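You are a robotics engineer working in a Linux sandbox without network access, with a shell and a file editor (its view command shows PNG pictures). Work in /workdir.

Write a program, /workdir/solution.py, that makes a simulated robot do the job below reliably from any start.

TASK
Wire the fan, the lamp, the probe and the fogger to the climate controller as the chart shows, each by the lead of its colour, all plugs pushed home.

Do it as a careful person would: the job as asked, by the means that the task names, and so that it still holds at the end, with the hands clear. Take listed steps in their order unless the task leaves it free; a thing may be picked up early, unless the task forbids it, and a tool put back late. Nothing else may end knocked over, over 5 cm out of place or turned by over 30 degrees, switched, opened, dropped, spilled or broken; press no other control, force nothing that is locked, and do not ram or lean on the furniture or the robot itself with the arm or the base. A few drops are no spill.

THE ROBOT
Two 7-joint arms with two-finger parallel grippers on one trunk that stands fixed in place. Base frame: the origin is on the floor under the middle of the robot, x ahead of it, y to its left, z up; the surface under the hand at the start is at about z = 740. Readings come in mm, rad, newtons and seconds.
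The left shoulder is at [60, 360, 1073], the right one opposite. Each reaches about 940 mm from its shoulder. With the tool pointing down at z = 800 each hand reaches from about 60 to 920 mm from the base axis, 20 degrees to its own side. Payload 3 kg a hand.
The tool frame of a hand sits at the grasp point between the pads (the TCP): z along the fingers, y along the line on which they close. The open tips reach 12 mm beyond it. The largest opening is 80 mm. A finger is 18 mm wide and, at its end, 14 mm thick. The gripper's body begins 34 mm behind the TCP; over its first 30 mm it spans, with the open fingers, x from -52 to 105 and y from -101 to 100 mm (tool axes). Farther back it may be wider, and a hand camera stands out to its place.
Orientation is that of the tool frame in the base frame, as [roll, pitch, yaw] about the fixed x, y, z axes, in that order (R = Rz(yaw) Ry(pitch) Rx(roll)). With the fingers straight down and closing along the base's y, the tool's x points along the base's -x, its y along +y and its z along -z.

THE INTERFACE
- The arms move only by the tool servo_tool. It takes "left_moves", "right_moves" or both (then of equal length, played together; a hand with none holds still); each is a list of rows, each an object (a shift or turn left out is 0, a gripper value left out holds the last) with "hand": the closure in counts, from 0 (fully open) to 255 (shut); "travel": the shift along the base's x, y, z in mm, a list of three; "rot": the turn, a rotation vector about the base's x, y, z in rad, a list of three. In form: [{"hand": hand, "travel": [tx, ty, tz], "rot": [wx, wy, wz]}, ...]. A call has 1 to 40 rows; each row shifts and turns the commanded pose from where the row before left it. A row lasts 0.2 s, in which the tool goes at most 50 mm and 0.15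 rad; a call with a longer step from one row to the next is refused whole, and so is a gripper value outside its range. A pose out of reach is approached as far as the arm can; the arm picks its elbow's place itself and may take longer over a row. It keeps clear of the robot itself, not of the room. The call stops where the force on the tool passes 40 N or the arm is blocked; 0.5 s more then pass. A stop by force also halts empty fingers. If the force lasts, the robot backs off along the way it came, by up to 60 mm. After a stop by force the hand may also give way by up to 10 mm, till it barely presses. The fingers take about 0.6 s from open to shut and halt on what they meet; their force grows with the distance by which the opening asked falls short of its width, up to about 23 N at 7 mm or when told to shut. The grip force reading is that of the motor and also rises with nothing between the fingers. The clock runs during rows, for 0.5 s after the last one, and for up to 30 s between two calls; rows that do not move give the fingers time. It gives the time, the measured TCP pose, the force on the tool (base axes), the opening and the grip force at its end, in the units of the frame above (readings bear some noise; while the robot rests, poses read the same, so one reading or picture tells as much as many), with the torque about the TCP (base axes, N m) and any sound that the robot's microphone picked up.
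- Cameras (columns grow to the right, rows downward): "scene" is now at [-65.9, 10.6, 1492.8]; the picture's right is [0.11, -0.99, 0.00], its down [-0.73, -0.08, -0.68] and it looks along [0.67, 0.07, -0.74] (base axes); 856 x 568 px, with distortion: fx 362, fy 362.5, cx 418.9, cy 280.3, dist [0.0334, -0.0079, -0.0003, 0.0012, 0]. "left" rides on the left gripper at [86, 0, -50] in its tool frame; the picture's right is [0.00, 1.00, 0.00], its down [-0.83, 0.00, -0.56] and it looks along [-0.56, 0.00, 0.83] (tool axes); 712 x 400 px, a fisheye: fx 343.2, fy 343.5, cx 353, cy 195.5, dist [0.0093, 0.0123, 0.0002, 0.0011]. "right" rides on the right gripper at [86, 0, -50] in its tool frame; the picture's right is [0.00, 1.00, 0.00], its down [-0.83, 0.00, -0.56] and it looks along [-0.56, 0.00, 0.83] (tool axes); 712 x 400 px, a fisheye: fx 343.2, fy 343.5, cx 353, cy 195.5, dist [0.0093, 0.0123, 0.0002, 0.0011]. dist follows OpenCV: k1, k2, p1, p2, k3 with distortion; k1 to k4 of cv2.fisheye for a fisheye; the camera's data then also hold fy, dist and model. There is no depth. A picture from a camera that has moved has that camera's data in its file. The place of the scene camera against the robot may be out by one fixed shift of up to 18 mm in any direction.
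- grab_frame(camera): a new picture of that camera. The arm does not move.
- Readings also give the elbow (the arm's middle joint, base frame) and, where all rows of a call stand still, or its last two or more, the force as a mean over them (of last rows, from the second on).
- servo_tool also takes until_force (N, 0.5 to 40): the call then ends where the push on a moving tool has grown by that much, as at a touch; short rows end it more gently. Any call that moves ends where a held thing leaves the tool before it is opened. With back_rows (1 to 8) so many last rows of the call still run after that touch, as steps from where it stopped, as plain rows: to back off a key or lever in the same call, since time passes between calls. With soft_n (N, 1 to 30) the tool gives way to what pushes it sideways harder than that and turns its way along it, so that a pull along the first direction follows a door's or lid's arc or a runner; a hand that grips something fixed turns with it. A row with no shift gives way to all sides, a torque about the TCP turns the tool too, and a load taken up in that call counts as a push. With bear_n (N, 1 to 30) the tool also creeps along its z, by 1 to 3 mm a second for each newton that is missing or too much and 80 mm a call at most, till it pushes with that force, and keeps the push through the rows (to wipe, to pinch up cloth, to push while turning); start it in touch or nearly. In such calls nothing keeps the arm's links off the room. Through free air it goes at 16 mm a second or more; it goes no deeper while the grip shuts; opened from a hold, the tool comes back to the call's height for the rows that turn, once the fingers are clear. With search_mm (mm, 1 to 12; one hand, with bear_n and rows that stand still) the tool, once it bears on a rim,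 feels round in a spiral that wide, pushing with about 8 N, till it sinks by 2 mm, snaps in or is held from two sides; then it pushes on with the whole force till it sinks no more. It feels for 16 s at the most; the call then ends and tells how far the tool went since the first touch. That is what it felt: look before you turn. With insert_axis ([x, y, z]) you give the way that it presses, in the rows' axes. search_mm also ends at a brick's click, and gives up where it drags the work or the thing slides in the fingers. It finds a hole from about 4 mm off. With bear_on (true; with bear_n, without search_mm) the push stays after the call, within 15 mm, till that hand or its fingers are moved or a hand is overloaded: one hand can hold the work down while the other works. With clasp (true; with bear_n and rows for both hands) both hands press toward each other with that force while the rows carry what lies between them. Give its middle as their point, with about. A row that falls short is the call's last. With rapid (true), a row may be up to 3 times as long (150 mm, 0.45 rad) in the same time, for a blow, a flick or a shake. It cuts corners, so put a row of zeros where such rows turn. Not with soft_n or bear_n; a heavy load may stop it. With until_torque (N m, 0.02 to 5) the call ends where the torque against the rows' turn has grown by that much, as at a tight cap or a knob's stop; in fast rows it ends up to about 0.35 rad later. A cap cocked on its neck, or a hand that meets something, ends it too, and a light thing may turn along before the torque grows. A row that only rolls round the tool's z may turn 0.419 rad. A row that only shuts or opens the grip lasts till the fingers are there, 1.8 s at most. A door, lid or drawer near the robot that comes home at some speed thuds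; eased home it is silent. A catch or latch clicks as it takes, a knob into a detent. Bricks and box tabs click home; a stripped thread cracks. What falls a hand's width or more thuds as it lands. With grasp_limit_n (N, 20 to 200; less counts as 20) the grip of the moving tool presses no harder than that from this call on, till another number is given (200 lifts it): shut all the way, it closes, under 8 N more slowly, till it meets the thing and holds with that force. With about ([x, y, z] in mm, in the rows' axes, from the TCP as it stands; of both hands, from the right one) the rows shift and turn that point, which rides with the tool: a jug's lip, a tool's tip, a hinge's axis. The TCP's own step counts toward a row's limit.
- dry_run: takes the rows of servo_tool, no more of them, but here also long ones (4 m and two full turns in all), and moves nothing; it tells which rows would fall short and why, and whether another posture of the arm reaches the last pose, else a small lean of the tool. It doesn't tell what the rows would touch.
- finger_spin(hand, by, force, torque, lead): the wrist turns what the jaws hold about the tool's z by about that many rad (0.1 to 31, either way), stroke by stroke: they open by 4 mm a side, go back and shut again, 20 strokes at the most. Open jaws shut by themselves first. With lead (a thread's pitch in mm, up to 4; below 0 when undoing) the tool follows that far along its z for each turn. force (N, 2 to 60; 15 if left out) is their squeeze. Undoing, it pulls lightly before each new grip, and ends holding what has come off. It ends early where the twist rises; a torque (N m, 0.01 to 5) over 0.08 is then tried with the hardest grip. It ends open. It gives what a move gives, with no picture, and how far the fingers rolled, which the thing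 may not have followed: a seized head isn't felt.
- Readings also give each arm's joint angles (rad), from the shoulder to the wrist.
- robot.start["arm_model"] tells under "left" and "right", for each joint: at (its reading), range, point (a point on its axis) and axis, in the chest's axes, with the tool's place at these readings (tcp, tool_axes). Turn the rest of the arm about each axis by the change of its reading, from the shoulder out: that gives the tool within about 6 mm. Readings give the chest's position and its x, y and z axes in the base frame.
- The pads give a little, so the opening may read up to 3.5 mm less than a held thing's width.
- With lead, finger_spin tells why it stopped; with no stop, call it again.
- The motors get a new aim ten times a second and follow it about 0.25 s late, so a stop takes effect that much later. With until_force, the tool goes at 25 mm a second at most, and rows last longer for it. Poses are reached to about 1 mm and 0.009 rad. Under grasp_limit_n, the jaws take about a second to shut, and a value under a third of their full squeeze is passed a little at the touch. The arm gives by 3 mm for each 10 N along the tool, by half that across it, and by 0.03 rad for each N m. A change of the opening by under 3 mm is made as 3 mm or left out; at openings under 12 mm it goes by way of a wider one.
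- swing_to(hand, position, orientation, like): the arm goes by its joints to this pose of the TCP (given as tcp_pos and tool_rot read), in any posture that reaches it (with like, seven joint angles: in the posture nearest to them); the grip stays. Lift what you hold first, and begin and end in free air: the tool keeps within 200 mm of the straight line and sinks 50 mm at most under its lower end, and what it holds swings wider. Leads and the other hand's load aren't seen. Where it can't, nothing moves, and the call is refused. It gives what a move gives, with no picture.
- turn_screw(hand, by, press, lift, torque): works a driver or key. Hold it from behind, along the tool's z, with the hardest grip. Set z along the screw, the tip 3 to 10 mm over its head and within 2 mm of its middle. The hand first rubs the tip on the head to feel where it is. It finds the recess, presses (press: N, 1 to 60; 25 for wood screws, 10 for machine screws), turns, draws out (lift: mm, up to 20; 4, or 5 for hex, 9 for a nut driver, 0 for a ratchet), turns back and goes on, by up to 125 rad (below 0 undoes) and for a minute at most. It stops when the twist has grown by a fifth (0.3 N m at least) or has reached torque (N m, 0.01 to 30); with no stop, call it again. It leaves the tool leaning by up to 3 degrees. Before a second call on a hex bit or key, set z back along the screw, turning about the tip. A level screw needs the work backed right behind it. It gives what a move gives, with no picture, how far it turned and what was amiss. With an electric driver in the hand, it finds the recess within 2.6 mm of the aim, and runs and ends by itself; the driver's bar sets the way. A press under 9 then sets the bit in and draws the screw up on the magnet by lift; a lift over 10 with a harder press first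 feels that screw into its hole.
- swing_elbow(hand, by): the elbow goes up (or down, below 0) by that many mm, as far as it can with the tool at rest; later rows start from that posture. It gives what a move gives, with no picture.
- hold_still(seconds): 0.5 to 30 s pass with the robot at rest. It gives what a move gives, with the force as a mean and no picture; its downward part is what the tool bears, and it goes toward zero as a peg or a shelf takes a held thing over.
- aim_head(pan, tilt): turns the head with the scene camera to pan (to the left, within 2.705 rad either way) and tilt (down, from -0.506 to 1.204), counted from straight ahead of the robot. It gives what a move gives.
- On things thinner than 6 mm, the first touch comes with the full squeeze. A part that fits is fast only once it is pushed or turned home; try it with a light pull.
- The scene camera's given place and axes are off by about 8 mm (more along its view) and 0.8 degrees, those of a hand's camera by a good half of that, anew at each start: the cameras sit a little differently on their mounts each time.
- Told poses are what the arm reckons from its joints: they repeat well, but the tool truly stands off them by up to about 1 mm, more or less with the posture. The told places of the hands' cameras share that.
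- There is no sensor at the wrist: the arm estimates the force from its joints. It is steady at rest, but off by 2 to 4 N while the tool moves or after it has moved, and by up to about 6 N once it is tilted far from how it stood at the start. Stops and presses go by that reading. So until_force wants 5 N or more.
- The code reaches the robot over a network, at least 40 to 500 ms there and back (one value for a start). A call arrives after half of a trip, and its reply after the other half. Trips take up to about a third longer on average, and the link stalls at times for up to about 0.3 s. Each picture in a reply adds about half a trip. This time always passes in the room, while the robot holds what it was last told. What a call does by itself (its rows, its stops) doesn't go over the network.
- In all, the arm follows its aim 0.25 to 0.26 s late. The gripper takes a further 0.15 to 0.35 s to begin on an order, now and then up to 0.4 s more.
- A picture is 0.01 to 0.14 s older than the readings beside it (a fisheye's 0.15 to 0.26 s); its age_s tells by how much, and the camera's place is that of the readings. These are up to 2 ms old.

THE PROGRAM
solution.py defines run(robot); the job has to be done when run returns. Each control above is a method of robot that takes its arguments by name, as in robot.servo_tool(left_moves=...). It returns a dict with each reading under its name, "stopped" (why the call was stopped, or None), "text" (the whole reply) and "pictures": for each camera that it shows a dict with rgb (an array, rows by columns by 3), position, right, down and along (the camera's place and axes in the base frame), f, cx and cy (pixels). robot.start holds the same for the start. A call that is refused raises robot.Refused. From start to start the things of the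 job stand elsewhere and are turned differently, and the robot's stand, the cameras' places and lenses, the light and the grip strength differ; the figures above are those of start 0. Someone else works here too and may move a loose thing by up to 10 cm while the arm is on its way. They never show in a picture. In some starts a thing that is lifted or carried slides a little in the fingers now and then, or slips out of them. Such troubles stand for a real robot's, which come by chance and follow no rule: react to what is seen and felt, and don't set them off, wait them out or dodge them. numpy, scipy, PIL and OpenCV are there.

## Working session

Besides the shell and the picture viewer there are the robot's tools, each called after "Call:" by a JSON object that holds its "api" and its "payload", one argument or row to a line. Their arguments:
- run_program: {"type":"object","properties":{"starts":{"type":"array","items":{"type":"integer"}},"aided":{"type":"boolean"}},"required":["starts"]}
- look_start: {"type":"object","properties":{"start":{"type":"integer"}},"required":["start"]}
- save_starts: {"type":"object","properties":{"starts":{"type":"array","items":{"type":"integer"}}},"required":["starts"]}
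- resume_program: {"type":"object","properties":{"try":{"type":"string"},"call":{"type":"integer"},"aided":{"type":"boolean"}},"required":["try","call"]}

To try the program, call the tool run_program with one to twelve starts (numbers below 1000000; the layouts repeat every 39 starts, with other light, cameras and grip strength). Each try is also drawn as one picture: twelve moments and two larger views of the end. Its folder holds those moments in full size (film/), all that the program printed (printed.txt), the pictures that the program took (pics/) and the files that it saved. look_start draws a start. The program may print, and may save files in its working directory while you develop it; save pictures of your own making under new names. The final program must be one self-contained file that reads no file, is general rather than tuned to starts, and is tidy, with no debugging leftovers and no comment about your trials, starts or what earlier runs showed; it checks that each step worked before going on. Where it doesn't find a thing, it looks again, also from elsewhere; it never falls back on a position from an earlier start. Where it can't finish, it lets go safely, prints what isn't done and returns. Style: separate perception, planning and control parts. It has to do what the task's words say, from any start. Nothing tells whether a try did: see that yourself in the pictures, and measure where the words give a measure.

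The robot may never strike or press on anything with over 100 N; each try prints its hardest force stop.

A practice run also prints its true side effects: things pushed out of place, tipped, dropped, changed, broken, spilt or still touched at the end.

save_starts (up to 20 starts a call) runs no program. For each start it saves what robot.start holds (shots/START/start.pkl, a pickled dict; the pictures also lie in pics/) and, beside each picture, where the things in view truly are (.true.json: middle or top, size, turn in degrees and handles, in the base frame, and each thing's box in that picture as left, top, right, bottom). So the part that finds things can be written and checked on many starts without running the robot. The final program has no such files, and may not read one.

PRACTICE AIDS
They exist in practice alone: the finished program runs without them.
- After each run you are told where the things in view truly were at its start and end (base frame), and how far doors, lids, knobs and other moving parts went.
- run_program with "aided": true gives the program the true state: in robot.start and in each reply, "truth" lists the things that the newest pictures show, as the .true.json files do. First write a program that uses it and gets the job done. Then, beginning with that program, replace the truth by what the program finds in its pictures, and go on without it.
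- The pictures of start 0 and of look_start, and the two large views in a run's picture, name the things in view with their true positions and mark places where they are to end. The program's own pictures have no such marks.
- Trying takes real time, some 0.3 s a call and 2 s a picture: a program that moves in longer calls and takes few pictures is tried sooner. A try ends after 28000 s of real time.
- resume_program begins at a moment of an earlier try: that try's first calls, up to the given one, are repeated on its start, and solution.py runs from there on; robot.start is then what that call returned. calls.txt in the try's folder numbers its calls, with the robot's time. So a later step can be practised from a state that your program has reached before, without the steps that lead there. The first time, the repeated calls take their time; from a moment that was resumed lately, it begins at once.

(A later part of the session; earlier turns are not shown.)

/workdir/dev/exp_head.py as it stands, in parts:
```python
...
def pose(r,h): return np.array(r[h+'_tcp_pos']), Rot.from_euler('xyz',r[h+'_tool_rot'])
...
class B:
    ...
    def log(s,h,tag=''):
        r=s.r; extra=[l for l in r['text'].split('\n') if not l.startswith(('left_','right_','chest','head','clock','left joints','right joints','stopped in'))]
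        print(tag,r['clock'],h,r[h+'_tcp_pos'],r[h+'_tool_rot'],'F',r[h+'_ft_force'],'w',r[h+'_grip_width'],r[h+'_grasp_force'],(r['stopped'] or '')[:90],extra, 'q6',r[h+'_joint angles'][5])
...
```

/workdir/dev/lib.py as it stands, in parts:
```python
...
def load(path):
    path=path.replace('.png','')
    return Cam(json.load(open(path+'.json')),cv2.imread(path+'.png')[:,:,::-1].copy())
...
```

Call:
{"api": "resume_program", "payload": {
  "try": "008_start0",
  "call": 51,
  "aided": true
}}

```text
start 0: the program ran to its end; ended at 94 s after 5 calls; force stops 0; side effects: cc yellow lead a is still touched; picture: runs/009_start0/film.png
truly, at the start (base frame, mm): blue lead middle [503.0, -96.0, 744.0]; blue plug middle [626.0, -50.0, 747.0], turned -97.0 degrees; blue plug middle [614.0, -170.0, 747.0], turned -96.0 degrees; yellow lead middle [529.0, 120.0, 744.0]; yellow plug middle [639.0, 193.0, 747.0], turned -81.0 degrees; yellow plug middle [653.0, 73.0, 747.0], turned -84.0 degrees; green lead middle [608.0, 219.0, 743.0]; green plug middle [731.0, 270.0, 747.0], turned -94.0 degrees; green plug middle [724.0, 151.0, 747.0], turned -94.0 degrees; red lead middle [579.0, -31.0, 743.0]; red plug middle [703.0, 18.0, 747.0], turned -91.0 degrees; red plug middle [690.0, -101.0, 747.0], turned -96.0 degrees
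truly, at the end (base frame, mm): blue lead middle [351.0, -123.0, 743.0]; blue plug middle [485.0, -61.0, 747.0], turned -80.0 degrees; blue plug middle [451.0, -171.0, 747.0], turned -83.0 degrees; yellow lead middle [533.0, 110.0, 761.0]; yellow plug middle [639.0, 184.0, 809.0], turned -78.0 degrees; yellow plug middle [653.0, 73.0, 747.0], turned -81.0 degrees; green lead middle [580.0, 101.0, 744.0]; green plug middle [706.0, 244.0, 747.0], turned -52.0 degrees; green plug middle [656.0, -40.0, 747.0], turned -107.0 degrees; red lead middle [546.0, -42.0, 743.0]; red plug middle [684.0, 14.0, 747.0], turned -84.0 degrees; red plug middle [643.0, -102.0, 747.0], turned -91.0 degrees
grip 91.8 left [629.2, 181.7, 755.9] [3.138, 0.492, -2.911] F [0.4, -0.3, 2.3] w 14.4 23.1  [] q6 -0.134
79, 2.166, -0.642, -0.134, 1.365]
left_elbow: [275.9, 189.0, 1249.0]
right_tcp_pos: [340.4, -290.3, 885.1]
right_tool_rot: [3.14, -0.03, -2.011]
right_ft_force: [0.6, -0.7, -0.7]
right_mean force: [0.59, -0.78, -0.74]
right_torque: [0.08, -0.03, 0.09]
right_grip_width: 27.0
right_grasp_force: 0.0
right_joint angles: [1.23, 0.19, -1.058, 2.515, -2.873, -0.569, 1.962]
right_elbow: [161.0, -290.1, 1376.0]
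left joints allow a turn about the tool's z of: [5.585, -2.443]
chest position: [-0.0, 0.1, 1073.0]
chest axes: [[1.0, 0.0, 0.0], [0.0, 1.0, 0.0], [0.0, 0.0, 1.0]]
head pan, tilt: [0.108, 0.826]
  T {'name': 'yellow plug', 'centre': [639.0, 182.0, 749.0], 'yaw': -78.0, 'tilt': 87, 'foot_top_z': [741.0, 758.0]}
  T {'name': 'yellow plug', 'centre': [653.0, 73.0, 747.0], 'yaw': -83.0, 'tilt': 90, 'foot_top_z': [740.0, 754.0]}
 93.4 left [629.7, 182.5, 815.2] [3.136, 0.494, -2.911] F [1.1, 1.5, -0.1] w 13.5 23.2  [] q6 -0.023
clock: 93.4
left_tcp_pos: [629.7, 182.5, 815.2]
left_tool_rot: [3.136, 0.494, -2.911]
left_ft_force: [1.1, 1.5, -0.1]
left_torque: [-0.04, 0.11, -0.16]
left_grip_width: 13.5
left_grasp_force: 23.2
left_joint angles: [0.813, 0.593, -0.559, 2.232, -0.665, -0.023, 1.297]
left_elbow: [253.1, 220.0, 1296.1]
right_tcp_pos: [340.6, -290.2, 885.0]
right_tool_rot: [3.14, -0.03, -2.011]
right_ft_force: [-0.2, -0.6, -0.9]
right_torque: [-0.01, -0.14, 0.03]
right_grip_width: 27.0
right_grasp_force: 0.0
right_joint angles: [1.23, 0.19, -1.058, 2.515, -2.873, -0.569, 1.96]
right_elbow: [161.0, -290.1, 1376.0]
left joints allow a turn about the tool's z of: [5.411, -2.269]
chest position: [0.1, 0.1, 1073.0]
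chest axes: [[1.0, 0.0, -0.0001], [0.0, 1.0, 0.0], [0.0001, 0.0, 1.0]]
head pan, tilt: [0.108, 0.826]
  T {'name': 'yellow plug', 'centre': [639.0, 184.0, 808.0], 'yaw': -78.0, 'tilt': 87, 'foot_top_z': [800.0, 817.0]}
  T {'name': 'yellow plug', 'centre': [653.0, 73.0, 747.0], 'yaw': -81.0, 'tilt': 90, 'foot_top_z': [740.0, 754.0]}
```

```bash
cd /workdir; mkdir -p src; cat > src/a_base.py <<'E'
"""Wire the fan, lamp, probe and fogger to the climate controller as the chart shows.

The hand cameras find the sockets and read their labels and the chart. The
leads are then wired one by one, always the uppermost first; a lead that is in
the way or out of reach is carried elsewhere by its cord.

Lengths are in mm and angles in rad. Once the sockets are found, all poses are
in the bench frame: its origin is on the table under the middle of the
controller's front, x points into the devices, y along their row and z up.
"""
import itertools
from dataclasses import dataclass, field

import cv2
import numpy as np
from scipy import ndimage
from scipy.optimize import least_squares, linear_sum_assignment
from scipy.spatial.transform import Rotation

HANDS = ("left", "right")
SIDE = {"left": 1.0, "right": -1.0}
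PORTS = ("FAN", "LAMP", "PROBE", "FOG")
HUES = {"red": 2.0, "yellow": 46.0, "green": 138.0, "blue": 220.0}
COLOURS = tuple(HUES)
TABLE_Z = 740.0

# The parts.
SOCKET_HEIGHT = 30.0
RING_RADIUS = 8.0
BODY_HALF = np.array([14.0, 7.0, 7.0])
BODY_ROUNDING = 1.5
BOOT_END = 24.0
PIN_LENGTH = 14.0
CORD_RADIUS = 2.25
CORD_LENGTH = 400.0

# The gripper.
FULL_OPENING = 80.0
FINGER_THICKNESS = 14.0
FINGER_HALF_WIDTH = 9.0
FINGER_REACH = 12.3

UP = np.array([0.0, 0.0, 1.0])


class Trouble(Exception):
    """A step did not work; the job goes on with a fresh look."""


# --------------------------------------------------------------------------
# Geometry
# --------------------------------------------------------------------------

def turn(axis, angle):
    return Rotation.from_euler(axis, angle).as_matrix()


def rotation_vector(matrix):
    return Rotation.from_matrix(matrix).as_rotvec()


def wrap(angle):
    return (angle + np.pi) % (2 * np.pi) - np.pi


def direction(heading):
    return np.stack([np.cos(heading), np.sin(heading)], axis=-1)


@dataclass
class Pose:
    pos: np.ndarray
    rot: np.ndarray

    def __post_init__(self):
        self.pos = np.asarray(self.pos, float)

    def __matmul__(self, other):
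        return Pose(self.apply(other.pos), self.rot @ other.rot)

    def apply(self, points):
        return np.asarray(points, float) @ self.rot.T + self.pos

    def inverse(self):
        return Pose(-self.pos @ self.rot, self.rot.T)

    def shifted(self, shift):
        return Pose(self.pos + shift, self.rot)

    def gap(self, other):
        """Distance and angle to another pose."""
        return (np.linalg.norm(other.pos - self.pos),
                np.linalg.norm(rotation_vector(other.rot @ self.rot.T)))

    @property
    def heading(self):
        return np.arctan2(self.rot[1, 0], self.rot[0, 0])


def tool_pose(pos, heading=0.0, tilt=0.0):
    """Fingers down, tipped toward the heading by tilt, with the camera behind."""
    return Pose(pos, turn("z", heading) @ turn("y", -tilt) @ np.diag([-1.0, 1.0, -1.0]))


def patch_points(centre, heading, along, across):
    """A grid of points in the plane around a centre, turned to a heading."""
    a, b = np.meshgrid(along, across)
    return centre + a.reshape(-1, 1) * direction(heading) + b.reshape(-1, 1) * direction(heading + np.pi / 2)

E
cat > src/b_view.py <<'E'

# --------------------------------------------------------------------------
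# Perception: cameras and colours
# --------------------------------------------------------------------------

class View:
    """A hand camera's fisheye picture and the pose that it was taken from."""

    def __init__(self, hand, picture, opening):
        self.hand, self.opening, self.rgb = hand, opening, picture["rgb"]
        axes = np.array([picture["right"], picture["down"], picture["along"]]).T
        self.told = Pose(picture["position"], Rotation.from_matrix(axes).as_matrix())
        self.pose = self.told
        self.focal = np.array([picture["f"], picture["fy"]])
        self.centre = np.array([picture["cx"], picture["cy"]])
        self.distortion = np.asarray(picture["dist"], float)
        self.balanced = white_balance(self.rgb)

    def place(self, bench, mount):
        """Put the view into the bench frame, corrected for how the camera sits on its mount."""
        self.pose = bench.inverse() @ self.told @ mount
        return self

    def project(self, points):
        local = (np.asarray(points, float) - self.pose.pos) @ self.pose.rot
        radius = np.hypot(local[..., 0], local[..., 1]) + 1e-9
        angle = np.arctan2(radius, local[..., 2])
        bent = angle * np.polyval(np.r_[self.distortion[::-1], 1.0], angle ** 2)
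        return local[..., :2] * (bent / radius)[..., None] * self.focal + self.centre

    def scale(self, points):
        """Pixels per mm at these points."""
        return self.focal[0] / np.linalg.norm(points - self.pose.pos, axis=-1)

    def sees(self, points):
        """Whether points fall inside the picture, and not behind the fingers."""
        pixel = self.project(points)
        x, y = pixel[..., 0], pixel[..., 1]
        rows, columns = self.rgb.shape[:2]
        inside = (x > 2) & (x < columns - 3) & (y > 2) & (y < rows - 3)
        sideways, down = np.abs(x - self.centre[0]) / self.focal[0], (y - self.centre[1]) / self.focal[1]
        pad = np.arctan(self.opening / 2 / 95.0)
        hidden = (down > 0.2) & (sideways > pad - 0.11) & (sideways < pad + 0.27 + np.maximum(down - 0.3, 0) * 1.6)
        return inside & ~hidden & (np.hypot(sideways, down) < 1.05)

    def sample(self, points):
        return self.sample_pixels(self.project(points))

    def sample_pixels(self, pixel):
        pixel = pixel.astype(np.float32)
        return cv2.remap(self.balanced, pixel[..., 0], pixel[..., 1], cv2.INTER_LINEAR)

    def brightness(self, points):
        return self.sample(points).mean(axis=-1)


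def white_balance(rgb):
    """The picture as floats, with its greyish parts made neutral."""
    image = rgb.astype(np.float32)
    pixels = image[::4, ::4].reshape(-1, 3)
    top, bottom = pixels.max(axis=1), pixels.min(axis=1)
    grey = pixels[(top > 50) & (top < 250) & (top - bottom < 0.25 * top)]
    if len(grey) < 50:
        return image
    return image / np.median(grey / grey.mean(axis=1, keepdims=True), axis=0).astype(np.float32)


def chroma(rgb):
    """Colour as a complex number: its angle is the hue, and grey is zero."""
    red, green, blue = rgb[..., 0], rgb[..., 1], rgb[..., 2]
    return red - (green + blue) / 2 + 1j * (green - blue) * np.sqrt(0.75)


def colour_labels(rgb):
    """The index of each pixel's lead colour, or -1."""
    tint = chroma(rgb)
    vivid = np.abs(tint) > np.maximum(0.3 * rgb.max(axis=-1), 14.0)
    labels = np.full(tint.shape, -1, np.int8)
    for index, hue in enumerate(HUES.values()):
        labels[vivid & (np.abs(wrap(np.angle(tint) - np.radians(hue))) < np.radians(21))] = index
    return labels


def upright_grid(x, ys, zs):
    """Points of an upright plane, in rows and columns."""
    y, z = np.meshgrid(ys, zs)
    return np.stack([np.full_like(y, x), y, z], axis=-1)


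# --------------------------------------------------------------------------
# Perception: sockets, labels and the chart
# --------------------------------------------------------------------------

@dataclass(eq=False)
class Socket:
    pos: np.ndarray
    on_controller: bool
    port: str = ""

    def seat(self):
        """The pose of a plug's body when it is home."""
        return Pose(self.pos - [BODY_HALF[0], 0, 0], np.eye(3))

    def __str__(self):
        return f"the {'controller' if self.on_controller else 'device'} socket {self.port}"


def find_rings(view, x, ys, zs):
    """Dark holes in light rings on the upright plane at x, as (contrast, point)."""
    grid = upright_grid(x, ys, zs)
    grey = cv2.GaussianBlur(view.brightness(grid), (0, 0), 0.8)

    def around(radius):
        offsets = radius * direction(np.arange(12) * np.pi / 6)
        return np.array([ndimage.shift(grey, offset, order=1) for offset in offsets])

    ring = np.concatenate([around(5.0), around(6.2)])
    low, high = ring.min(axis=0), ring.max(axis=0)
    contrast = (low - grey - 0.5 * (high - low)) / (ring.mean(axis=0) + 20) * view.sees(grid)
    peaks = (contrast == ndimage.maximum_filter(contrast, 15)) & (contrast > 0.06)
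    return [(contrast[row, column], grid[row, column]) for row, column in np.argwhere(peaks)]


def ring_pixel(view, point):
    """The exact pixel of a ring's middle: where its brightness gradients meet."""
    span = np.arange(-11, 11.01, 0.25)
    offsets = np.stack(np.meshgrid(span, span), axis=-1)
    window = np.clip(RING_RADIUS + 2 - np.linalg.norm(offsets, axis=-1), 0, 1)
    for _ in range(4):
        grey = view.brightness(upright_grid(point[0], point[1] + span, point[2] + span))
        d_row, d_column = np.gradient(cv2.GaussianBlur(grey, (0, 0), 2))
        normal = (np.stack([-d_row, d_column], axis=-1) * window[..., None]).reshape(-1, 2)
        shift = np.linalg.lstsq(normal, (normal * offsets.reshape(-1, 2)).sum(axis=1), rcond=None)[0]
        point = point + np.r_[0.0, shift]
    return view.project(point)


def rings_over_table(view, table_z):
    """Rings anywhere ahead of the camera, placed at the height of a socket."""
    eye, height = view.pose.pos, table_z + SOCKET_HEIGHT
    found = []
    for x in eye[0] + np.arange(150, 520, 25):
        for contrast, point in find_rings(view, x, eye[1] + np.arange(-380.0, 380), height + np.arange(-18.0, 19)):
            found.append((contrast, eye + (point - eye) * (height - eye[2]) / (point[2] - eye[2])))
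    rings = []
    for _, point in sorted(found, key=lambda item: -item[0]):
        if all(np.linalg.norm(point - other) > 20 for other in rings):
            rings.append(point)
    return np.array(rings).reshape(-1, 3)


def controller_frame(rings):
    """The bench frame from four evenly spaced rings in a line, or None."""
    best, frame = 2.5, None
    for four in itertools.combinations(rings[np.argsort(rings[:, 1])], len(PORTS)):
        four = np.array(four)
        steps = np.diff(four[:, :2], axis=0)
        step = steps.mean(axis=0)
        unevenness = np.abs((steps - step) * [0.4, 1.0]).max()
        if 30 < step[1] < 60 and abs(step[0]) < 0.5 * step[1] and unevenness < best:
            in_line = rings[np.abs((rings - four.mean(axis=0))[:, :2] @ [step[1], -step[0]]) < 25 * step[1]]
            slope = np.polyfit(in_line[:, 1], in_line[:, 0], 1)[0]
            best, frame = unevenness, Pose(four.mean(axis=0) - SOCKET_HEIGHT * UP, turn("z", -np.arctan(slope)))
    return frame


class Rig:
    """The bench frame, the sockets and the cameras' mounting errors, fitted to all sightings of rings."""

    def __init__(self):
        self.bench = Pose(np.zeros(3), np.eye(3))
        self.mounts = {hand: Pose(np.zeros(3), np.eye(3)) for hand in HANDS}
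        self.points, self.sightings = [], []

    def place(self, view):
        return view.place(self.bench, self.mounts[view.hand])

    def add(self, view):
        """Take in the rings that a view shows along the row, and fit anew."""
        ys = np.arange(-330.0, 330) + self.place(view).pose.pos[1]
        rings = find_rings(view, 0.0, ys, SOCKET_HEIGHT + np.arange(-24.0, 25))
        if len(rings) < 2:
            return
        level = np.median([point[2] for _, point in rings])
        seen = {}
        for _, point in sorted(rings, key=lambda item: -item[0]):
            sight = point - view.pose.pos
            if abs(point[2] - level) > 7 or sight[0] < 0.45 * np.linalg.norm(sight):
                continue
            near = [i for i, known in enumerate(self.points) if abs(known[1] - point[1]) < 20]
            if not near:
                self.points.append(point)
            seen.setdefault(near[0] if near else len(self.points) - 1, ring_pixel(view, point))
        if seen:
            self.sightings.append((view, list(seen), np.array(list(seen.values()))))
            self._fit()

    def _fit(self):
        def mounts_of(values):
            return {hand: Pose(v[:3], Rotation.from_rotvec(v[3:] / 500).as_matrix())
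                    for hand, v in zip(HANDS, values[:12].reshape(2, 6))}

        def residuals(values):
            mounts, points = mounts_of(values), values[12:].reshape(-1, 3)
            parts = [values[:12] / 10]
            for view, indices, pixels in self.sightings:
                parts.append((view.place(self.bench, mounts[view.hand]).project(points[indices]) - pixels).ravel())
            line = np.polyval(np.polyfit(points[:, 1], points[:, 0], 1), points[:, 1])
            parts += [(points[:, 0] - line) / 2, (points[:, 2] - points[:, 2].mean()) / 2]
            parts.append([(points[:, 2].mean() - SOCKET_HEIGHT) / 4])
            return np.concatenate(parts)

        start = [np.r_[m.pos, rotation_vector(m.rot) * 500] for m in self.mounts.values()] + self.points
        values = least_squares(residuals, np.concatenate(start), loss="soft_l1", f_scale=0.6, max_nfev=40).x
        self.mounts, points = mounts_of(values), values[12:].reshape(-1, 3)
        slope, offset = np.polyfit(points[:, 1], points[:, 0], 1)
        change = Pose([offset, 0, 0], turn("z", -np.arctan(slope)))
        self.bench, self.points = self.bench @ change, list(change.inverse().apply(points))
        for view, _, _ in self.sightings:
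            self.place(view)

    def sockets(self):
        """The rings seen at least twice: the four in the middle are the controller's."""
        counts = np.bincount(sum((indices for _, indices, _ in self.sightings), []), minlength=len(self.points))
        points = sorted((p for p, n in zip(self.points, counts) if n >= 2), key=lambda p: abs(p[1]))
        return [Socket(point, index < len(PORTS)) for index, point in enumerate(points)]


def word_shape(ink):
    """A word's ink, cropped and brought to a standard size, and its width over its height."""
    rows, columns = np.nonzero(ink > 0.5)
    if len(rows) < 10:
        return np.zeros(12 * 48), 1.0
    crop = ink[rows.min():rows.max() + 1, columns.min():columns.max() + 1].astype(np.float32)
    shape = cv2.GaussianBlur(cv2.resize(crop, (48, 12), interpolation=cv2.INTER_AREA), (0, 0), 0.9).ravel()
    return (shape - shape.mean()) / (shape.std() * np.sqrt(shape.size) + 1e-6), crop.shape[1] / crop.shape[0]


def ink_of(grey):
    """How much each pixel differs from the ground, from 0 to 1, without marks that run off the patch."""
    ground = np.median(grey)
    ink = np.abs(grey - ground)
    ink = np.clip(ink / (np.percentile(ink, 96) + 1e-6), 0, 1)
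    parts, _ = ndimage.label(ink > 0.5)
    border = np.unique(np.r_[parts[0], parts[-1], parts[:, 0], parts[:, -1]])
    return ink * ~np.isin(parts, border[border > 0])


def read_ports(patches):
    """Which of four patches bears which port's name, or None if they are not plain to read."""
    models = []
    for port in PORTS:
        canvas = np.zeros((90, 320), np.uint8)
        cv2.putText(canvas, port, (10, 70), cv2.FONT_HERSHEY_SIMPLEX, 2.0, 255, 8)
        models.append(word_shape(canvas / 255.0))
    words = [word_shape(ink_of(patch)) for patch in patches]
    likeness = np.array([[shape @ model - 0.5 * abs(np.log(aspect / model_aspect))
                          for model, model_aspect in models] for shape, aspect in words])
    rows, columns = linear_sum_assignment(-likeness)
    return [PORTS[c] for c in columns] if likeness[rows, columns].mean() > 0.3 else None


def read_labels(sockets, views):
    """Name the sockets after the labels above them; tells whether that worked."""
    def patch(socket):
        grid = upright_grid(socket.pos[0], socket.pos[1] - np.arange(-22, 22, 0.25),
                            socket.pos[2] + np.arange(23.5, 9, -0.25))

        def sharpness(view):
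            sight = socket.pos - view.pose.pos
            return view.sees(grid).all() * sight[0] / (sight @ sight)
        return max(views, key=sharpness).brightness(grid)

    for on_controller in (True, False):
        group = [s for s in sockets if s.on_controller == on_controller]
        ports = read_ports([patch(s) for s in group]) if len(group) == len(PORTS) else None
        if ports is None:
            return False
        for socket, port in zip(group, ports):
            socket.port = port
    return True


def read_chart(view):
    """The colour of each port's lead: a bar on the chart with the port's name at its left end."""
    step = 0.5
    grid = upright_grid(150.0, np.arange(300, -300, -step), np.arange(470, 90, -step))
    rgb = view.sample(grid)
    labels = np.where(view.sees(grid), colour_labels(rgb), -1)
    patches = []
    for index in range(len(COLOURS)):
        _, _, boxes, _ = cv2.connectedComponentsWithStats((labels == index).astype(np.uint8))
        bars = [box for box in boxes[1:] if box[2] * step > 70 and box[2] > 4 * box[3]]
        if not bars:
            return None
        left, top, width, height, _ = max(bars, key=lambda box: box[2])
        middle, half = top + height // 2, int(0.13 * width)
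        patch = rgb[max(middle - half, 0):middle + half, max(left - int(0.58 * width), 0):left - 2]
        if patch.size == 0:
            return None
        patches.append(patch.mean(axis=-1))
    ports = read_ports(patches)
    return ports and dict(zip(ports, COLOURS))

E
cat > src/d_kin.py <<'E'

# --------------------------------------------------------------------------
# Planning: reach
# --------------------------------------------------------------------------

class Kinematics:
    """One arm's joints, from the model that the robot gives, in the base frame."""

    def __init__(self, model, chest):
        self.rest = np.array(model["at"])
        self.range = np.array(model["range"])
        self.points = chest.apply(model["point"])
        axes = np.array(model["axis"]) @ chest.rot.T
        self.axes = axes / np.linalg.norm(axes, axis=1, keepdims=True)
        self.tool = chest @ Pose(model["tcp"], Rotation.from_matrix(np.array(model["tool_axes"]).T).as_matrix())

    def forward(self, joints):
        """The tool's pose and its Jacobian."""
        turns = Rotation.from_rotvec(self.axes * (joints - self.rest)[:, None]).as_matrix()
        chain, points, axes = Pose(np.zeros(3), np.eye(3)), [], []
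        for point, axis, rot in zip(self.points, self.axes, turns):
            points.append(chain.apply(point))
            axes.append(chain.rot @ axis)
            chain = chain @ Pose(point - rot @ point, rot)
        tool = chain @ self.tool
        return tool, np.hstack([np.cross(axes, tool.pos - np.array(points)), axes]).T

    def posture(self, target):
        """The joint angles for a pose with the elbow straight up, or None."""
        joints, moving = self.rest * [1, 1, 0, 1, 0, 1, 1], [0, 1, 3, 4, 5, 6]
        weights = np.array([1, 1, 1, 300, 300, 300])
        for _ in range(30):
            tool, jacobian = self.forward(joints)
            error = np.r_[target.pos - tool.pos, rotation_vector(target.rot @ tool.rot.T)] * weights
            if np.linalg.norm(error) < 1.0:
                return joints
            jacobian = jacobian[:, moving] * weights[:, None]
            step = np.linalg.solve(jacobian.T @ jacobian + 100 * np.eye(6), jacobian.T @ error)
            joints[moving] += step * min(1.0, 0.5 / np.abs(step).max())
        return None

    def margin(self, target):
        """How far the joints stay from their ends at a pose; below zero it is out of reach."""
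        joints = self.posture(target)
        if joints is None:
            return -1.0
        stretch = joints[3] - 0.75
        return min((joints - self.range[:, 0]).min(), (self.range[:, 1] - joints).min(), stretch)

E
python3 - <<'E'
import pickle,time
exec(open('/workdir/src/a_base.py').read()+open('/workdir/src/d_kin.py').read())
np.set_printoptions(precision=2,suppress=True,linewidth=200)
s=pickle.load(open('/workdir/shots/0/start.pkl','rb'))
k=Kinematics(s['arm_model']['left'],Pose(s['chest position'],np.array(s['chest axes']).T))
t=k.forward(np.array([0.813, 0.593, -0.559, 2.232, -0.665, -0.023, 1.297]))[0]; print(t.pos,Rotation.from_matrix(t.rot).as_euler('xyz'))
t0=time.time()
for tilt,yaw in ((28,0),(28,-45),(28,45),(0,90),(0,-90)):
    print(tilt,yaw)
    for x in (780,720,640,560,480,400,320,260):
        print(x,np.array([k.margin(tool_pose([x,y,755],np.radians(yaw),np.radians(tilt))) for y in (500,400,300,200,100,0,-100,-200)]))
print((time.time()-t0)/320)
print(k.posture(tool_pose([720,-60,779],0,.49)),k.posture(tool_pose([420,430,1050],0,0)))
E
```

```text
[629.96 183.12 815.42] [ 3.14  0.49 -2.91]
28 0
780 [ 0.67  0.57  0.59  0.69  0.72  0.5  -0.01 -1.  ]
720 [-1.    0.42 -1.    0.64  0.75  0.75  0.46 -1.  ]
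640 [0.29 0.24 0.25 0.14 0.31 0.47 0.62 0.39]
560 [ 0.13  0.07  0.08  0.15 -0.08  0.14  0.34  0.52]
480 [-0.03 -0.11 -0.1  -0.   -0.37 -0.13  0.1   0.31]
400 [-0.19 -0.34 -0.32 -0.15 -0.59 -0.34 -0.09  0.13]
320 [-0.34 -0.62 -0.58 -0.28 -0.75 -0.5  -0.25 -0.02]
260 [-0.41 -0.88 -0.81 -0.32 -0.84 -0.59 -0.34 -0.11]
28 -45
780 [ 0.75  0.82  0.82  0.79  0.72  0.54  0.14 -1.  ]
720 [ 0.91  0.94  0.89  0.82  0.77  0.75  0.57 -0.01]
640 [1.02 0.94 0.86 0.78 0.7  0.64 0.64 0.57]
560 [ 0.79  0.74  0.76  0.77  0.23  0.33 -1.    0.64]
480 [ 0.59  0.54  0.57  0.01  0.07  0.18  0.33 -1.  ]
400 [ 0.41  0.35  0.37 -0.19 -0.1   0.06  0.23 -1.  ]
320 [ 0.24  0.16 -0.39 -0.43 -0.27 -0.05  0.15  0.29]
260 [ 0.14  0.03 -0.64 -0.66 -0.38 -0.11  0.11  0.27]
28 45
780 [ 0.67  0.51  0.42  0.37  0.37  0.08 -1.   -1.  ]
720 [ 0.42  0.29  0.22  0.2   0.21  0.24 -0.18 -1.  ]
640 [ 0.07 -0.02 -0.05 -0.03  0.    0.05  0.11 -1.  ]
560 [-0.28 -0.32 -0.31 -0.26 -0.19 -0.12 -0.05  0.04]
480 [-0.6  -0.6  -0.56 -0.48 -0.38 -0.28 -0.19 -0.11]
400 [-0.85 -0.84 -0.79 -0.68 -0.55 -0.43 -0.33 -0.23]
320 [-0.45 -1.03 -1.   -0.87 -0.71 -0.56 -0.44 -0.34]
260 [-0.7  -1.16 -1.16 -1.   -0.81 -0.64 -0.52 -0.42]
0 90
780 [ 0.58  0.56  0.42  0.29  0.16 -1.   -1.   -1.  ]
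720 [ 0.71  0.57  0.42  0.27  0.13  0.01 -1.   -1.  ]
640 [ 0.74  0.57  0.4   0.24  0.08 -0.05 -0.16 -1.  ]
560 [ 0.75  0.59  0.39  0.2   0.03 -0.12 -0.24 -0.34]
480 [ 0.5   0.43  0.36  0.14 -0.05 -0.2  -0.32 -0.42]
400 [ 0.27  0.2   0.21  0.07 -0.15 -0.31 -0.43 -0.52]
320 [ 0.07 -0.02 -0.01 -0.04 -0.26 -0.44 -0.55 -0.63]
260 [-0.07 -0.16 -0.15 -0.17 -0.38 -0.56 -0.65 -0.72]
0 -90
780 [ 0.57  0.66  0.65  0.55  0.33 -1.   -1.   -1.  ]
720 [ 0.88  0.92  0.91  0.87  0.73  0.44 -1.   -1.  ]
640 [ 1.04  0.98  0.98  1.04  0.97  0.86  0.53 -1.  ]
560 [0.75 0.69 0.7  0.77 0.91 1.01 0.87 0.45]
480 [0.5  0.43 0.44 0.52 0.67 0.87 1.   0.78]
400 [0.27 0.2  0.21 0.29 0.45 0.67 0.94 0.93]
320 [ 0.07 -0.02 -0.01  0.1   0.27  0.5   0.78  1.01]
260 [-0.06 -0.16 -0.15 -0.03  0.16  0.4   0.69  1.03]
0.0019073262810707092
[ 0.57  1.    0.    1.4  -0.7   0.4   1.17] [-0.19 -0.54  0.    2.66 -0.    1.02 -0.19]
```

```bash
cd /workdir; python3 - <<'E'
s=open('src/d_kin.py').read()
a=s.index('    def posture'); 
s=s[:a]+'''    def posture(self, target):
        """The joint angles for a pose with upper arm and forearm least twisted, or None."""
        twist = np.diag([0.0, 0, 1, 0, 1, 0, 0])
        joints = self.rest - twist @ self.rest
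        weights = np.array([1, 1, 1, 300, 300, 300])
        for _ in range(40):
            tool, jacobian = self.forward(joints)
            error = np.r_[target.pos - tool.pos, rotation_vector(target.rot @ tool.rot.T)] * weights
            jacobian = jacobian * weights[:, None]
            step = np.linalg.solve(jacobian.T @ jacobian + 50 * twist + 50 * np.eye(7),
                                   jacobian.T @ error - 50 * twist @ joints)
            if np.abs(step).max() < 0.01:
                return joints if np.linalg.norm(error) < 3.0 else None
            joints = joints + step * min(1.0, 0.4 / np.abs(step).max())
        return None

    def margin(self, target):
        """How far the joints stay from their ends at a pose; below zero it is out of reach."""
        joints = self.posture(target)
        if joints is None:
            return -1.0
        bend, twist = joints[3] - 0.8, 1.5 - np.abs(joints[[2, 4]]).max()
        return min((joints - self.range[:, 0]).min(), (self.range[:, 1] - joints).min(), bend, twist)

'''
open('src/d_kin.py','w').write(s)
import pickle,time
exec(open('/workdir/src/a_base.py').read()+open('/workdir/src/d_kin.py').read())
np.set_printoptions(precision=2,suppress=True,linewidth=200)
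s=pickle.load(open('/workdir/shots/0/start.pkl','rb'))
k=Kinematics(s['arm_model']['left'],Pose(s['chest position'],np.array(s['chest axes']).T))
t0=time.time()
for tilt,yaw in ((28,0),(28,-45),(28,45)):
    print(tilt,yaw)
    for x in (780,720,640,560,480,400):
        print(x,np.array([k.margin(tool_pose([x,y,755],np.radians(yaw),np.radians(tilt))) for y in (500,400,300,200,100,0,-100,-200)]))
print((time.time()-t0)/144)
print(k.posture(tool_pose([629,182,755],.23,.49)),k.posture(tool_pose([420,430,1050],0,0)))
E
cat > src/f_arm.py <<'E'

# --------------------------------------------------------------------------
# Control: arms and cameras
# --------------------------------------------------------------------------

class Arms:
    """The robot's two arms and hand cameras, in the bench frame."""

    def __init__(self, robot, rig):
        self.robot, self.rig, self.reading = robot, rig, robot.start
        chest = Pose(robot.start["chest position"], np.array(robot.start["chest axes"]).T)
        self.kinematics = {hand: Kinematics(robot.start["arm_model"][hand], chest) for hand in HANDS}

    def pose(self, hand):
        told = Pose(self.reading[f"{hand}_tcp_pos"], turn("xyz", self.reading[f"{hand}_tool_rot"]))
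        return self.rig.bench.inverse() @ told

    def opening(self, hand):
        return self.reading[f"{hand}_grip_width"]

    def margin(self, hand, *poses):
        return min(self.kinematics[hand].margin(self.rig.bench @ pose) for pose in poses)

    def heard(self):
        return " ".join(line for line in self.reading["text"].splitlines() if line.startswith("heard"))

    def look(self, hand):
        picture = self.robot.grab_frame(camera=hand)["pictures"][hand]
        return self.rig.place(View(hand, picture, self.opening(hand)))

    def _rows(self, hand, path, speed):
        rows, here = [], self.pose(hand)
        for there in path:
            travel = self.rig.bench.rot @ (there.pos - here.pos)
            rot = self.rig.bench.rot @ rotation_vector(there.rot @ here.rot.T)
            count = int(max(np.linalg.norm(travel) / (0.2 * speed), np.linalg.norm(rot) / 0.12)) + 1
            rows += [{"travel": list(travel / count), "rot": list(rot / count)} for _ in range(count)]
            here = there
        return rows

    def _play(self, rows, **options):
        """Play rows for one or both hands; tells whether they ran to their end."""
        length = max(len(part) for part in rows.values())
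        rows = {hand: part + [{}] * (length - len(part)) for hand, part in rows.items()}
        for first in range(0, length, 40):
            calls = {f"{hand}_moves": part[first:first + 40] for hand, part in rows.items()}
            try:
                self.reading = self.robot.servo_tool(**calls, **options)
            except self.robot.Refused as refusal:
                raise Trouble(f"a move was refused: {refusal}") from refusal
            if self.reading["stopped"]:
                return False
        return True

    def move_both(self, paths, speed=200.0, opening=None, **options):
        """Move hands through lists of poses, and make sure that they arrive."""
        rows = {hand: self._rows(hand, path, speed) + [{}] for hand, path in paths.items()}
        if opening is not None:
            for part in rows.values():
                part[0] = {**part[0], "hand": closure(opening)}
        if not self._play(rows, **options):
            raise Trouble(self.reading["stopped"])
        for hand, path in paths.items():
            distance, angle = self.pose(hand).gap(path[-1])
            if distance > 6.0 or angle > 0.06:
                raise Trouble(f"the {hand} hand fell short by {distance:.0f} mm and {angle:.2f} rad")

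    def move(self, hand, *path, **options):
        self.move_both({hand: path}, **options)

    def feel(self, hand, *path, force=6.0, speed=20.0):
        """Move slowly until the force on the tool grows; tells whether it did."""
        return not self._play({hand: self._rows(hand, path, speed)}, until_force=force)

    def grip(self, hand, opening):
        self._play({hand: [{"hand": closure(opening)}]})
        return self.opening(hand)

    def press(self, hand, force, search=None):
        """Push toward the devices with a force, feeling round for a hole if search is given."""
        options = {} if search is None else {"search_mm": search}
        self._play({hand: [{}] * 4}, bear_n=force, insert_axis=list(self.rig.bench.rot[:, 0]), **options)

    def untwist(self, hand, pose):
        """Go to a pose in free air by the joints, into the plain posture."""
        target = self.rig.bench @ pose
        joints = self.kinematics[hand].posture(target)
        options = {} if joints is None else {"like": list(joints)}
        try:
            self.reading = self.robot.swing_to(hand=hand, position=list(target.pos), **options,
                                               orientation=list(Rotation.from_matrix(target.rot).as_euler("xyz")))
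        except self.robot.Refused as refusal:
            raise Trouble(f"a swing was refused: {refusal}") from refusal

    def twisted(self, hand):
        return np.abs(np.array(self.reading[f"{hand}_joint angles"])[[2, 4]]).max() > 1.2


def closure(opening):
    return int(round(255 * (1 - opening / FULL_OPENING)))

E
cat > dev/survey_test.py <<'E'
import pickle
np.set_printoptions(precision=1,suppress=True,linewidth=200)
def run(robot):
    rig=Rig(); arms=Arms(robot,rig)
    arms.move_both({h:[tool_pose([500,SIDE[h]*200,910],0,np.radians(15))] for h in HANDS})
    views=[arms.look(h) for h in HANDS]
    fr=[controller_frame(rings_over_table(v,TABLE_Z)) for v in views]
    print([(f.pos,np.degrees(f.heading)) if f else None for f in fr])
    rig.bench=[f for f in fr if f][0]
    for v in views: rig.add(v)
    for x,y,z,hd,t in ((-150,170,130,0,15),(-110,240,100,0,28),(-90,150,150,-35,0),(-120,190,130,35,15)):
        arms.move_both({h:[tool_pose([x,SIDE[h]*y,z],SIDE[h]*np.radians(hd),np.radians(t))] for h in HANDS})
        for h in HANDS: views.append(arms.look(h)); rig.add(views[-1])
    arms.move_both({h:[tool_pose([-150,SIDE[h]*200,300],0,np.radians(-15))] for h in HANDS})
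    ov=[robot.grab_frame(camera=h) for h in HANDS]
    arms.move_both({'right':[tool_pose([-300,-450,300])],'left':[tool_pose([-150,30,300],0,np.radians(45))]})
    cv=arms.look('left')
    pickle.dump({'views':[(v.hand,v.rgb,v.told.pos,v.told.rot,v.focal,v.centre,v.distortion,v.opening) for v in views+[cv]],'ov':ov},open('survey.pkl','wb'))
    so=rig.sockets(); print('labels',read_labels(so,views)); print('chart',read_chart(cv))
    print(rig.bench.pos,np.degrees(rig.bench.heading),[(m.pos,np.degrees(rotation_vector(m.rot))) for m in rig.mounts.values()])
    print(' '.join(f'{s.port}{s.pos}' for s in sorted(so,key=lambda s:-s.pos[1])))
    print([(len(i),round(float(np.abs(v.project(np.array(rig.points)[i])-p).max()),1)) for v,i,p in rig.sightings])
E
cat src/a_base.py src/b_view.py src/d_kin.py src/f_arm.py dev/survey_test.py > solution.py
```

```text
28 0
780 [ 0.6   0.55  0.56  0.62  0.7   0.48 -0.05 -1.  ]
720 [ 0.47  0.42  0.42  0.49  0.6   0.72  0.44 -1.  ]
640 [0.31 0.25 0.25 0.33 0.45 0.62 0.73 0.37]
560 [0.15 0.07 0.08 0.18 0.33 0.52 0.72 0.69]
480 [-0.01 -0.11 -0.1   0.03  0.23  0.44  0.66  0.73]
400 [-0.17 -0.33 -0.31 -0.12  0.15  0.41  0.63  0.61]
28 -45
780 [ 0.72  0.75  0.76  0.74  0.7   0.51  0.09 -1.  ]
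720 [ 0.82  0.75  0.65  0.61  0.61  0.67  0.53 -0.07]
640 [0.74 0.59 0.48 0.43 0.43 0.49 0.61 0.52]
560 [ 0.63  0.46 -0.3   0.25  0.26  0.33  0.46  0.63]
480 [ 0.43 -0.31 -0.58  0.06  0.08  0.19  0.33  0.51]
400 [-0.7  -0.57 -1.   -0.17 -0.09  0.06  0.24  0.43]
28 45
780 [ 0.75  0.76  0.75  0.66  0.49  0.04 -1.   -1.  ]
720 [ 0.61  0.67  0.77  0.61  0.49  0.41 -0.22 -1.  ]
640 [ 0.43  0.5   0.62  0.59  0.4   0.3   0.26 -1.  ]
560 [ 0.26 -0.35  0.49  0.59  0.34  0.19  0.15  0.15]
480 [ 0.06 -0.54 -0.57  0.46  0.28  0.07  0.02  0.03]
400 [-0.16 -0.47 -0.58 -0.66  0.2  -0.07 -0.11 -0.09]
0.002795519100295173
[ 0.86  0.78 -0.48  2.22  0.06 -0.15  0.73] [-0.17 -0.54 -0.03  2.66 -0.02  1.02 -0.18]
```

Call:
{"api": "run_program", "payload": {
  "starts": [0,4,14,20],
  "aided": true
}}

```text
start 0: the program crashed; ended at 3 s after 3 calls; force stops 0; side effects: none; picture: runs/010_start0/film.png
truly, at the start (base frame, mm): blue lead middle [503.0, -96.0, 744.0]; blue plug middle [626.0, -50.0, 747.0], turned -97.0 degrees; blue plug middle [614.0, -170.0, 747.0], turned -96.0 degrees; yellow lead middle [529.0, 120.0, 744.0]; yellow plug middle [639.0, 193.0, 747.0], turned -81.0 degrees; yellow plug middle [653.0, 73.0, 747.0], turned -84.0 degrees; green lead middle [608.0, 219.0, 743.0]; green plug middle [731.0, 270.0, 747.0], turned -94.0 degrees; green plug middle [724.0, 151.0, 747.0], turned -94.0 degrees; red lead middle [579.0, -31.0, 743.0]; red plug middle [703.0, 18.0, 747.0], turned -91.0 degrees; red plug middle [690.0, -101.0, 747.0], turned -96.0 degrees
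truly, at the end (base frame, mm): blue lead middle [503.0, -96.0, 744.0]; blue plug middle [626.0, -50.0, 747.0], turned -97.0 degrees; blue plug middle [614.0, -170.0, 747.0], turned -96.0 degrees; yellow lead middle [529.0, 120.0, 744.0]; yellow plug middle [639.0, 193.0, 747.0], turned -81.0 degrees; yellow plug middle [653.0, 73.0, 747.0], turned -84.0 degrees; green lead middle [608.0, 219.0, 743.0]; green plug middle [731.0, 270.0, 747.0], turned -94.0 degrees; green plug middle [724.0, 151.0, 747.0], turned -94.0 degrees; red lead middle [579.0, -31.0, 743.0]; red plug middle [703.0, 18.0, 747.0], turned -91.0 degrees; red plug middle [690.0, -101.0, 747.0], turned -96.0 degrees
[None, None]
Traceback (most recent call last):
  File "solution.py", line 574, in run
    rig.bench=[f for f in fr if f][0]
              ~~~~~~~~~~~~~~~~~~~~^^^
IndexError: list index out of range

start 4: the program crashed; ended at 2 s after 3 calls; force stops 0; side effects: none; picture: runs/010_start4/film.png
truly, at the start (base frame, mm): blue lead middle [470.0, -189.0, 743.0]; blue plug middle [593.0, -142.0, 747.0], turned -96.0 degrees; blue plug middle [580.0, -261.0, 747.0], turned -96.0 degrees; yellow lead middle [569.0, -38.0, 743.0]; yellow plug middle [642.0, 72.0, 747.0], turned -61.0 degrees; yellow plug middle [701.0, -33.0, 747.0], turned -61.0 degrees; green lead middle [537.0, 258.0, 743.0]; green plug middle [671.0, 256.0, 747.0], turned -117.0 degrees; green plug middle [616.0, 149.0, 747.0], turned -117.0 degrees; red lead middle [656.0, -90.0, 746.0]; red plug middle [793.0, -77.0, 747.0], turned -116.0 degrees; red plug middle [740.0, -185.0, 747.0], turned -116.0 degrees
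truly, at the end (base frame, mm): blue lead middle [470.0, -189.0, 743.0]; blue plug middle [593.0, -142.0, 747.0], turned -96.0 degrees; blue plug middle [580.0, -261.0, 747.0], turned -96.0 degrees; yellow lead middle [569.0, -38.0, 743.0]; yellow plug middle [642.0, 72.0, 747.0], turned -61.0 degrees; yellow plug middle [701.0, -33.0, 747.0], turned -61.0 degrees; green lead middle [537.0, 258.0, 743.0]; green plug middle [671.0, 256.0, 747.0], turned -117.0 degrees; green plug middle [616.0, 149.0, 747.0], turned -117.0 degrees; red lead middle [656.0, -90.0, 746.0]; red plug middle [793.0, -77.0, 747.0], turned -116.0 degrees; red plug middle [740.0, -185.0, 747.0], turned -116.0 degrees
[None, None]
Traceback (most recent call last):
  File "solution.py", line 574, in run
    rig.bench=[f for f in fr if f][0]
              ~~~~~~~~~~~~~~~~~~~~^^^
IndexError: list index out of range

start 14: the program crashed; ended at 3 s after 3 calls; force stops 0; side effects: none; picture: runs/010_start14/film.png
truly, at the start (base frame, mm): blue lead middle [477.0, -145.0, 743.0]; blue plug middle [567.0, -48.0, 747.0], turned -70.0 degrees; blue plug middle [609.0, -161.0, 747.0], turned -70.0 degrees; yellow lead middle [568.0, 73.0, 743.0]; yellow plug middle [643.0, 182.0, 747.0], turned -61.0 degrees; yellow plug middle [698.0, 77.0, 747.0], turned -62.0 degrees; green lead middle [555.0, 362.0, 743.0]; green plug middle [689.0, 347.0, 747.0], turned -123.0 degrees; green plug middle [623.0, 246.0, 747.0], turned -123.0 degrees; red lead middle [580.0, -19.0, 745.0]; red plug middle [704.0, 27.0, 747.0], turned -94.0 degrees; red plug middle [689.0, -92.0, 747.0], turned -96.0 degrees
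truly, at the end (base frame, mm): blue lead middle [477.0, -145.0, 743.0]; blue plug middle [567.0, -48.0, 747.0], turned -70.0 degrees; blue plug middle [609.0, -161.0, 747.0], turned -70.0 degrees; yellow lead middle [568.0, 73.0, 743.0]; yellow plug middle [643.0, 182.0, 747.0], turned -61.0 degrees; yellow plug middle [698.0, 77.0, 747.0], turned -62.0 degrees; green lead middle [555.0, 362.0, 743.0]; green plug middle [689.0, 347.0, 747.0], turned -123.0 degrees; green plug middle [623.0, 246.0, 747.0], turned -123.0 degrees; red lead middle [580.0, -19.0, 745.0]; red plug middle [704.0, 27.0, 747.0], turned -94.0 degrees; red plug middle [689.0, -92.0, 747.0], turned -96.0 degrees
[None, None]
Traceback (most recent call last):
  File "solution.py", line 574, in run
    rig.bench=[f for f in fr if f][0]
              ~~~~~~~~~~~~~~~~~~~~^^^
IndexError: list index out of range

start 20: the program crashed; ended at 2 s after 3 calls; force stops 0; side effects: none; picture: runs/010_start20/film.png
truly, at the start (base frame, mm): blue lead middle [502.0, -131.0, 743.0]; blue plug middle [590.0, -32.0, 747.0], turned -68.0 degrees; blue plug middle [634.0, -143.0, 747.0], turned -68.0 degrees; yellow lead middle [564.0, 98.0, 743.0]; yellow plug middle [692.0, 133.0, 747.0], turned -102.0 degrees; yellow plug middle [667.0, 15.0, 747.0], turned -102.0 degrees; green lead middle [476.0, 265.0, 743.0]; green plug middle [607.0, 296.0, 747.0], turned -103.0 degrees; green plug middle [579.0, 179.0, 747.0], turned -103.0 degrees; red lead middle [581.0, 42.0, 744.0]; red plug middle [696.0, 89.0, 747.0], turned -88.0 degrees; red plug middle [701.0, -30.0, 747.0], turned -88.0 degrees
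truly, at the end (base frame, mm): blue lead middle [502.0, -131.0, 743.0]; blue plug middle [590.0, -32.0, 747.0], turned -68.0 degrees; blue plug middle [634.0, -143.0, 747.0], turned -68.0 degrees; yellow lead middle [564.0, 98.0, 743.0]; yellow plug middle [692.0, 133.0, 747.0], turned -102.0 degrees; yellow plug middle [667.0, 15.0, 747.0], turned -102.0 degrees; green lead middle [476.0, 265.0, 743.0]; green plug middle [607.0, 296.0, 747.0], turned -103.0 degrees; green plug middle [579.0, 179.0, 747.0], turned -103.0 degrees; red lead middle [581.0, 42.0, 744.0]; red plug middle [696.0, 89.0, 747.0], turned -88.0 degrees; red plug middle [701.0, -30.0, 747.0], turned -88.0 degrees
[None, None]
Traceback (most recent call last):
  File "solution.py", line 574, in run
    rig.bench=[f for f in fr if f][0]
              ~~~~~~~~~~~~~~~~~~~~^^^
IndexError: list index out of range
```

```bash
cd /workdir; cat > dev/off.py <<'E'
import json,glob,os,pickle,sys,time
src=''.join(open(f).read() for f in sorted(glob.glob('/workdir/src/*.py')))
exec(compile(src,'src','exec'))
np.set_printoptions(precision=1,suppress=True,linewidth=200)
def loadview(path,opening=80):
    path=path.replace('.png',''); d=json.load(open(path+'.json')); d['rgb']=cv2.imread(path+'.png')[:,:,::-1].copy()
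    return View('left' if 'left' in os.path.basename(path) else 'right',d,opening)
def save(im,name='a',sc=1):
    im=np.clip(im,0,255).astype(np.uint8)
    if im.ndim==3: im=im[:,:,::-1]
    cv2.imwrite(f'/workdir/view/{name}.png',cv2.resize(im,None,fx=sc,fy=sc,interpolation=cv2.INTER_LINEAR if sc>=1 else cv2.INTER_AREA))
E
ls runs/010_start0/pics; python3 - <<'E'
exec(open('/workdir/dev/off.py').read())
ims=[]
for s in (0,20):
  for f in sorted(glob.glob(f'/workdir/runs/010_start{s}/pics/*.png'))[3:]:
    v=loadview(f); print(v.pose.pos); r=rings_over_table(v,TABLE_Z); print(r)
    im=v.rgb.copy()
    for p in r: cv2.circle(im,tuple(v.project(p).astype(int)),10,(255,0,255),1)
    ims.append(im)
save(np.vstack([np.hstack(ims[:2]),np.hstack(ims[2:])]))
E
```

```text
000_left.json
000_left.png
000_right.json
000_right.png
000_scene.json
000_scene.png
002_left.json
002_left.png
003_right.json
003_right.png
[402.9 199.8 936.9]
[[ 733.1  108.3  770. ]
 [ 735.   215.   770. ]
 [ 733.8 -126.1  770. ]
 [ 630.6  195.8  770. ]]
[ 404.3 -199.5  937.3]
[[ 740.2 -136.2  770. ]
 [ 742.2  109.4  770. ]
 [ 742.2 -247.8  770. ]]
[404.1 199.5 936.2]
[[725.2 106.6 770. ]
 [725.2 151.1 770. ]
 [723.3 -91.3 770. ]
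 [725.2 261.8 770. ]
 [901.1 249.2 770. ]]
[ 404.7 -200.4  935.5]
[[ 744.4  119.9  770. ]
 [ 746.4 -193.6  770. ]
 [ 744.1  163.   770. ]
 [ 659.3  -12.   770. ]]
```

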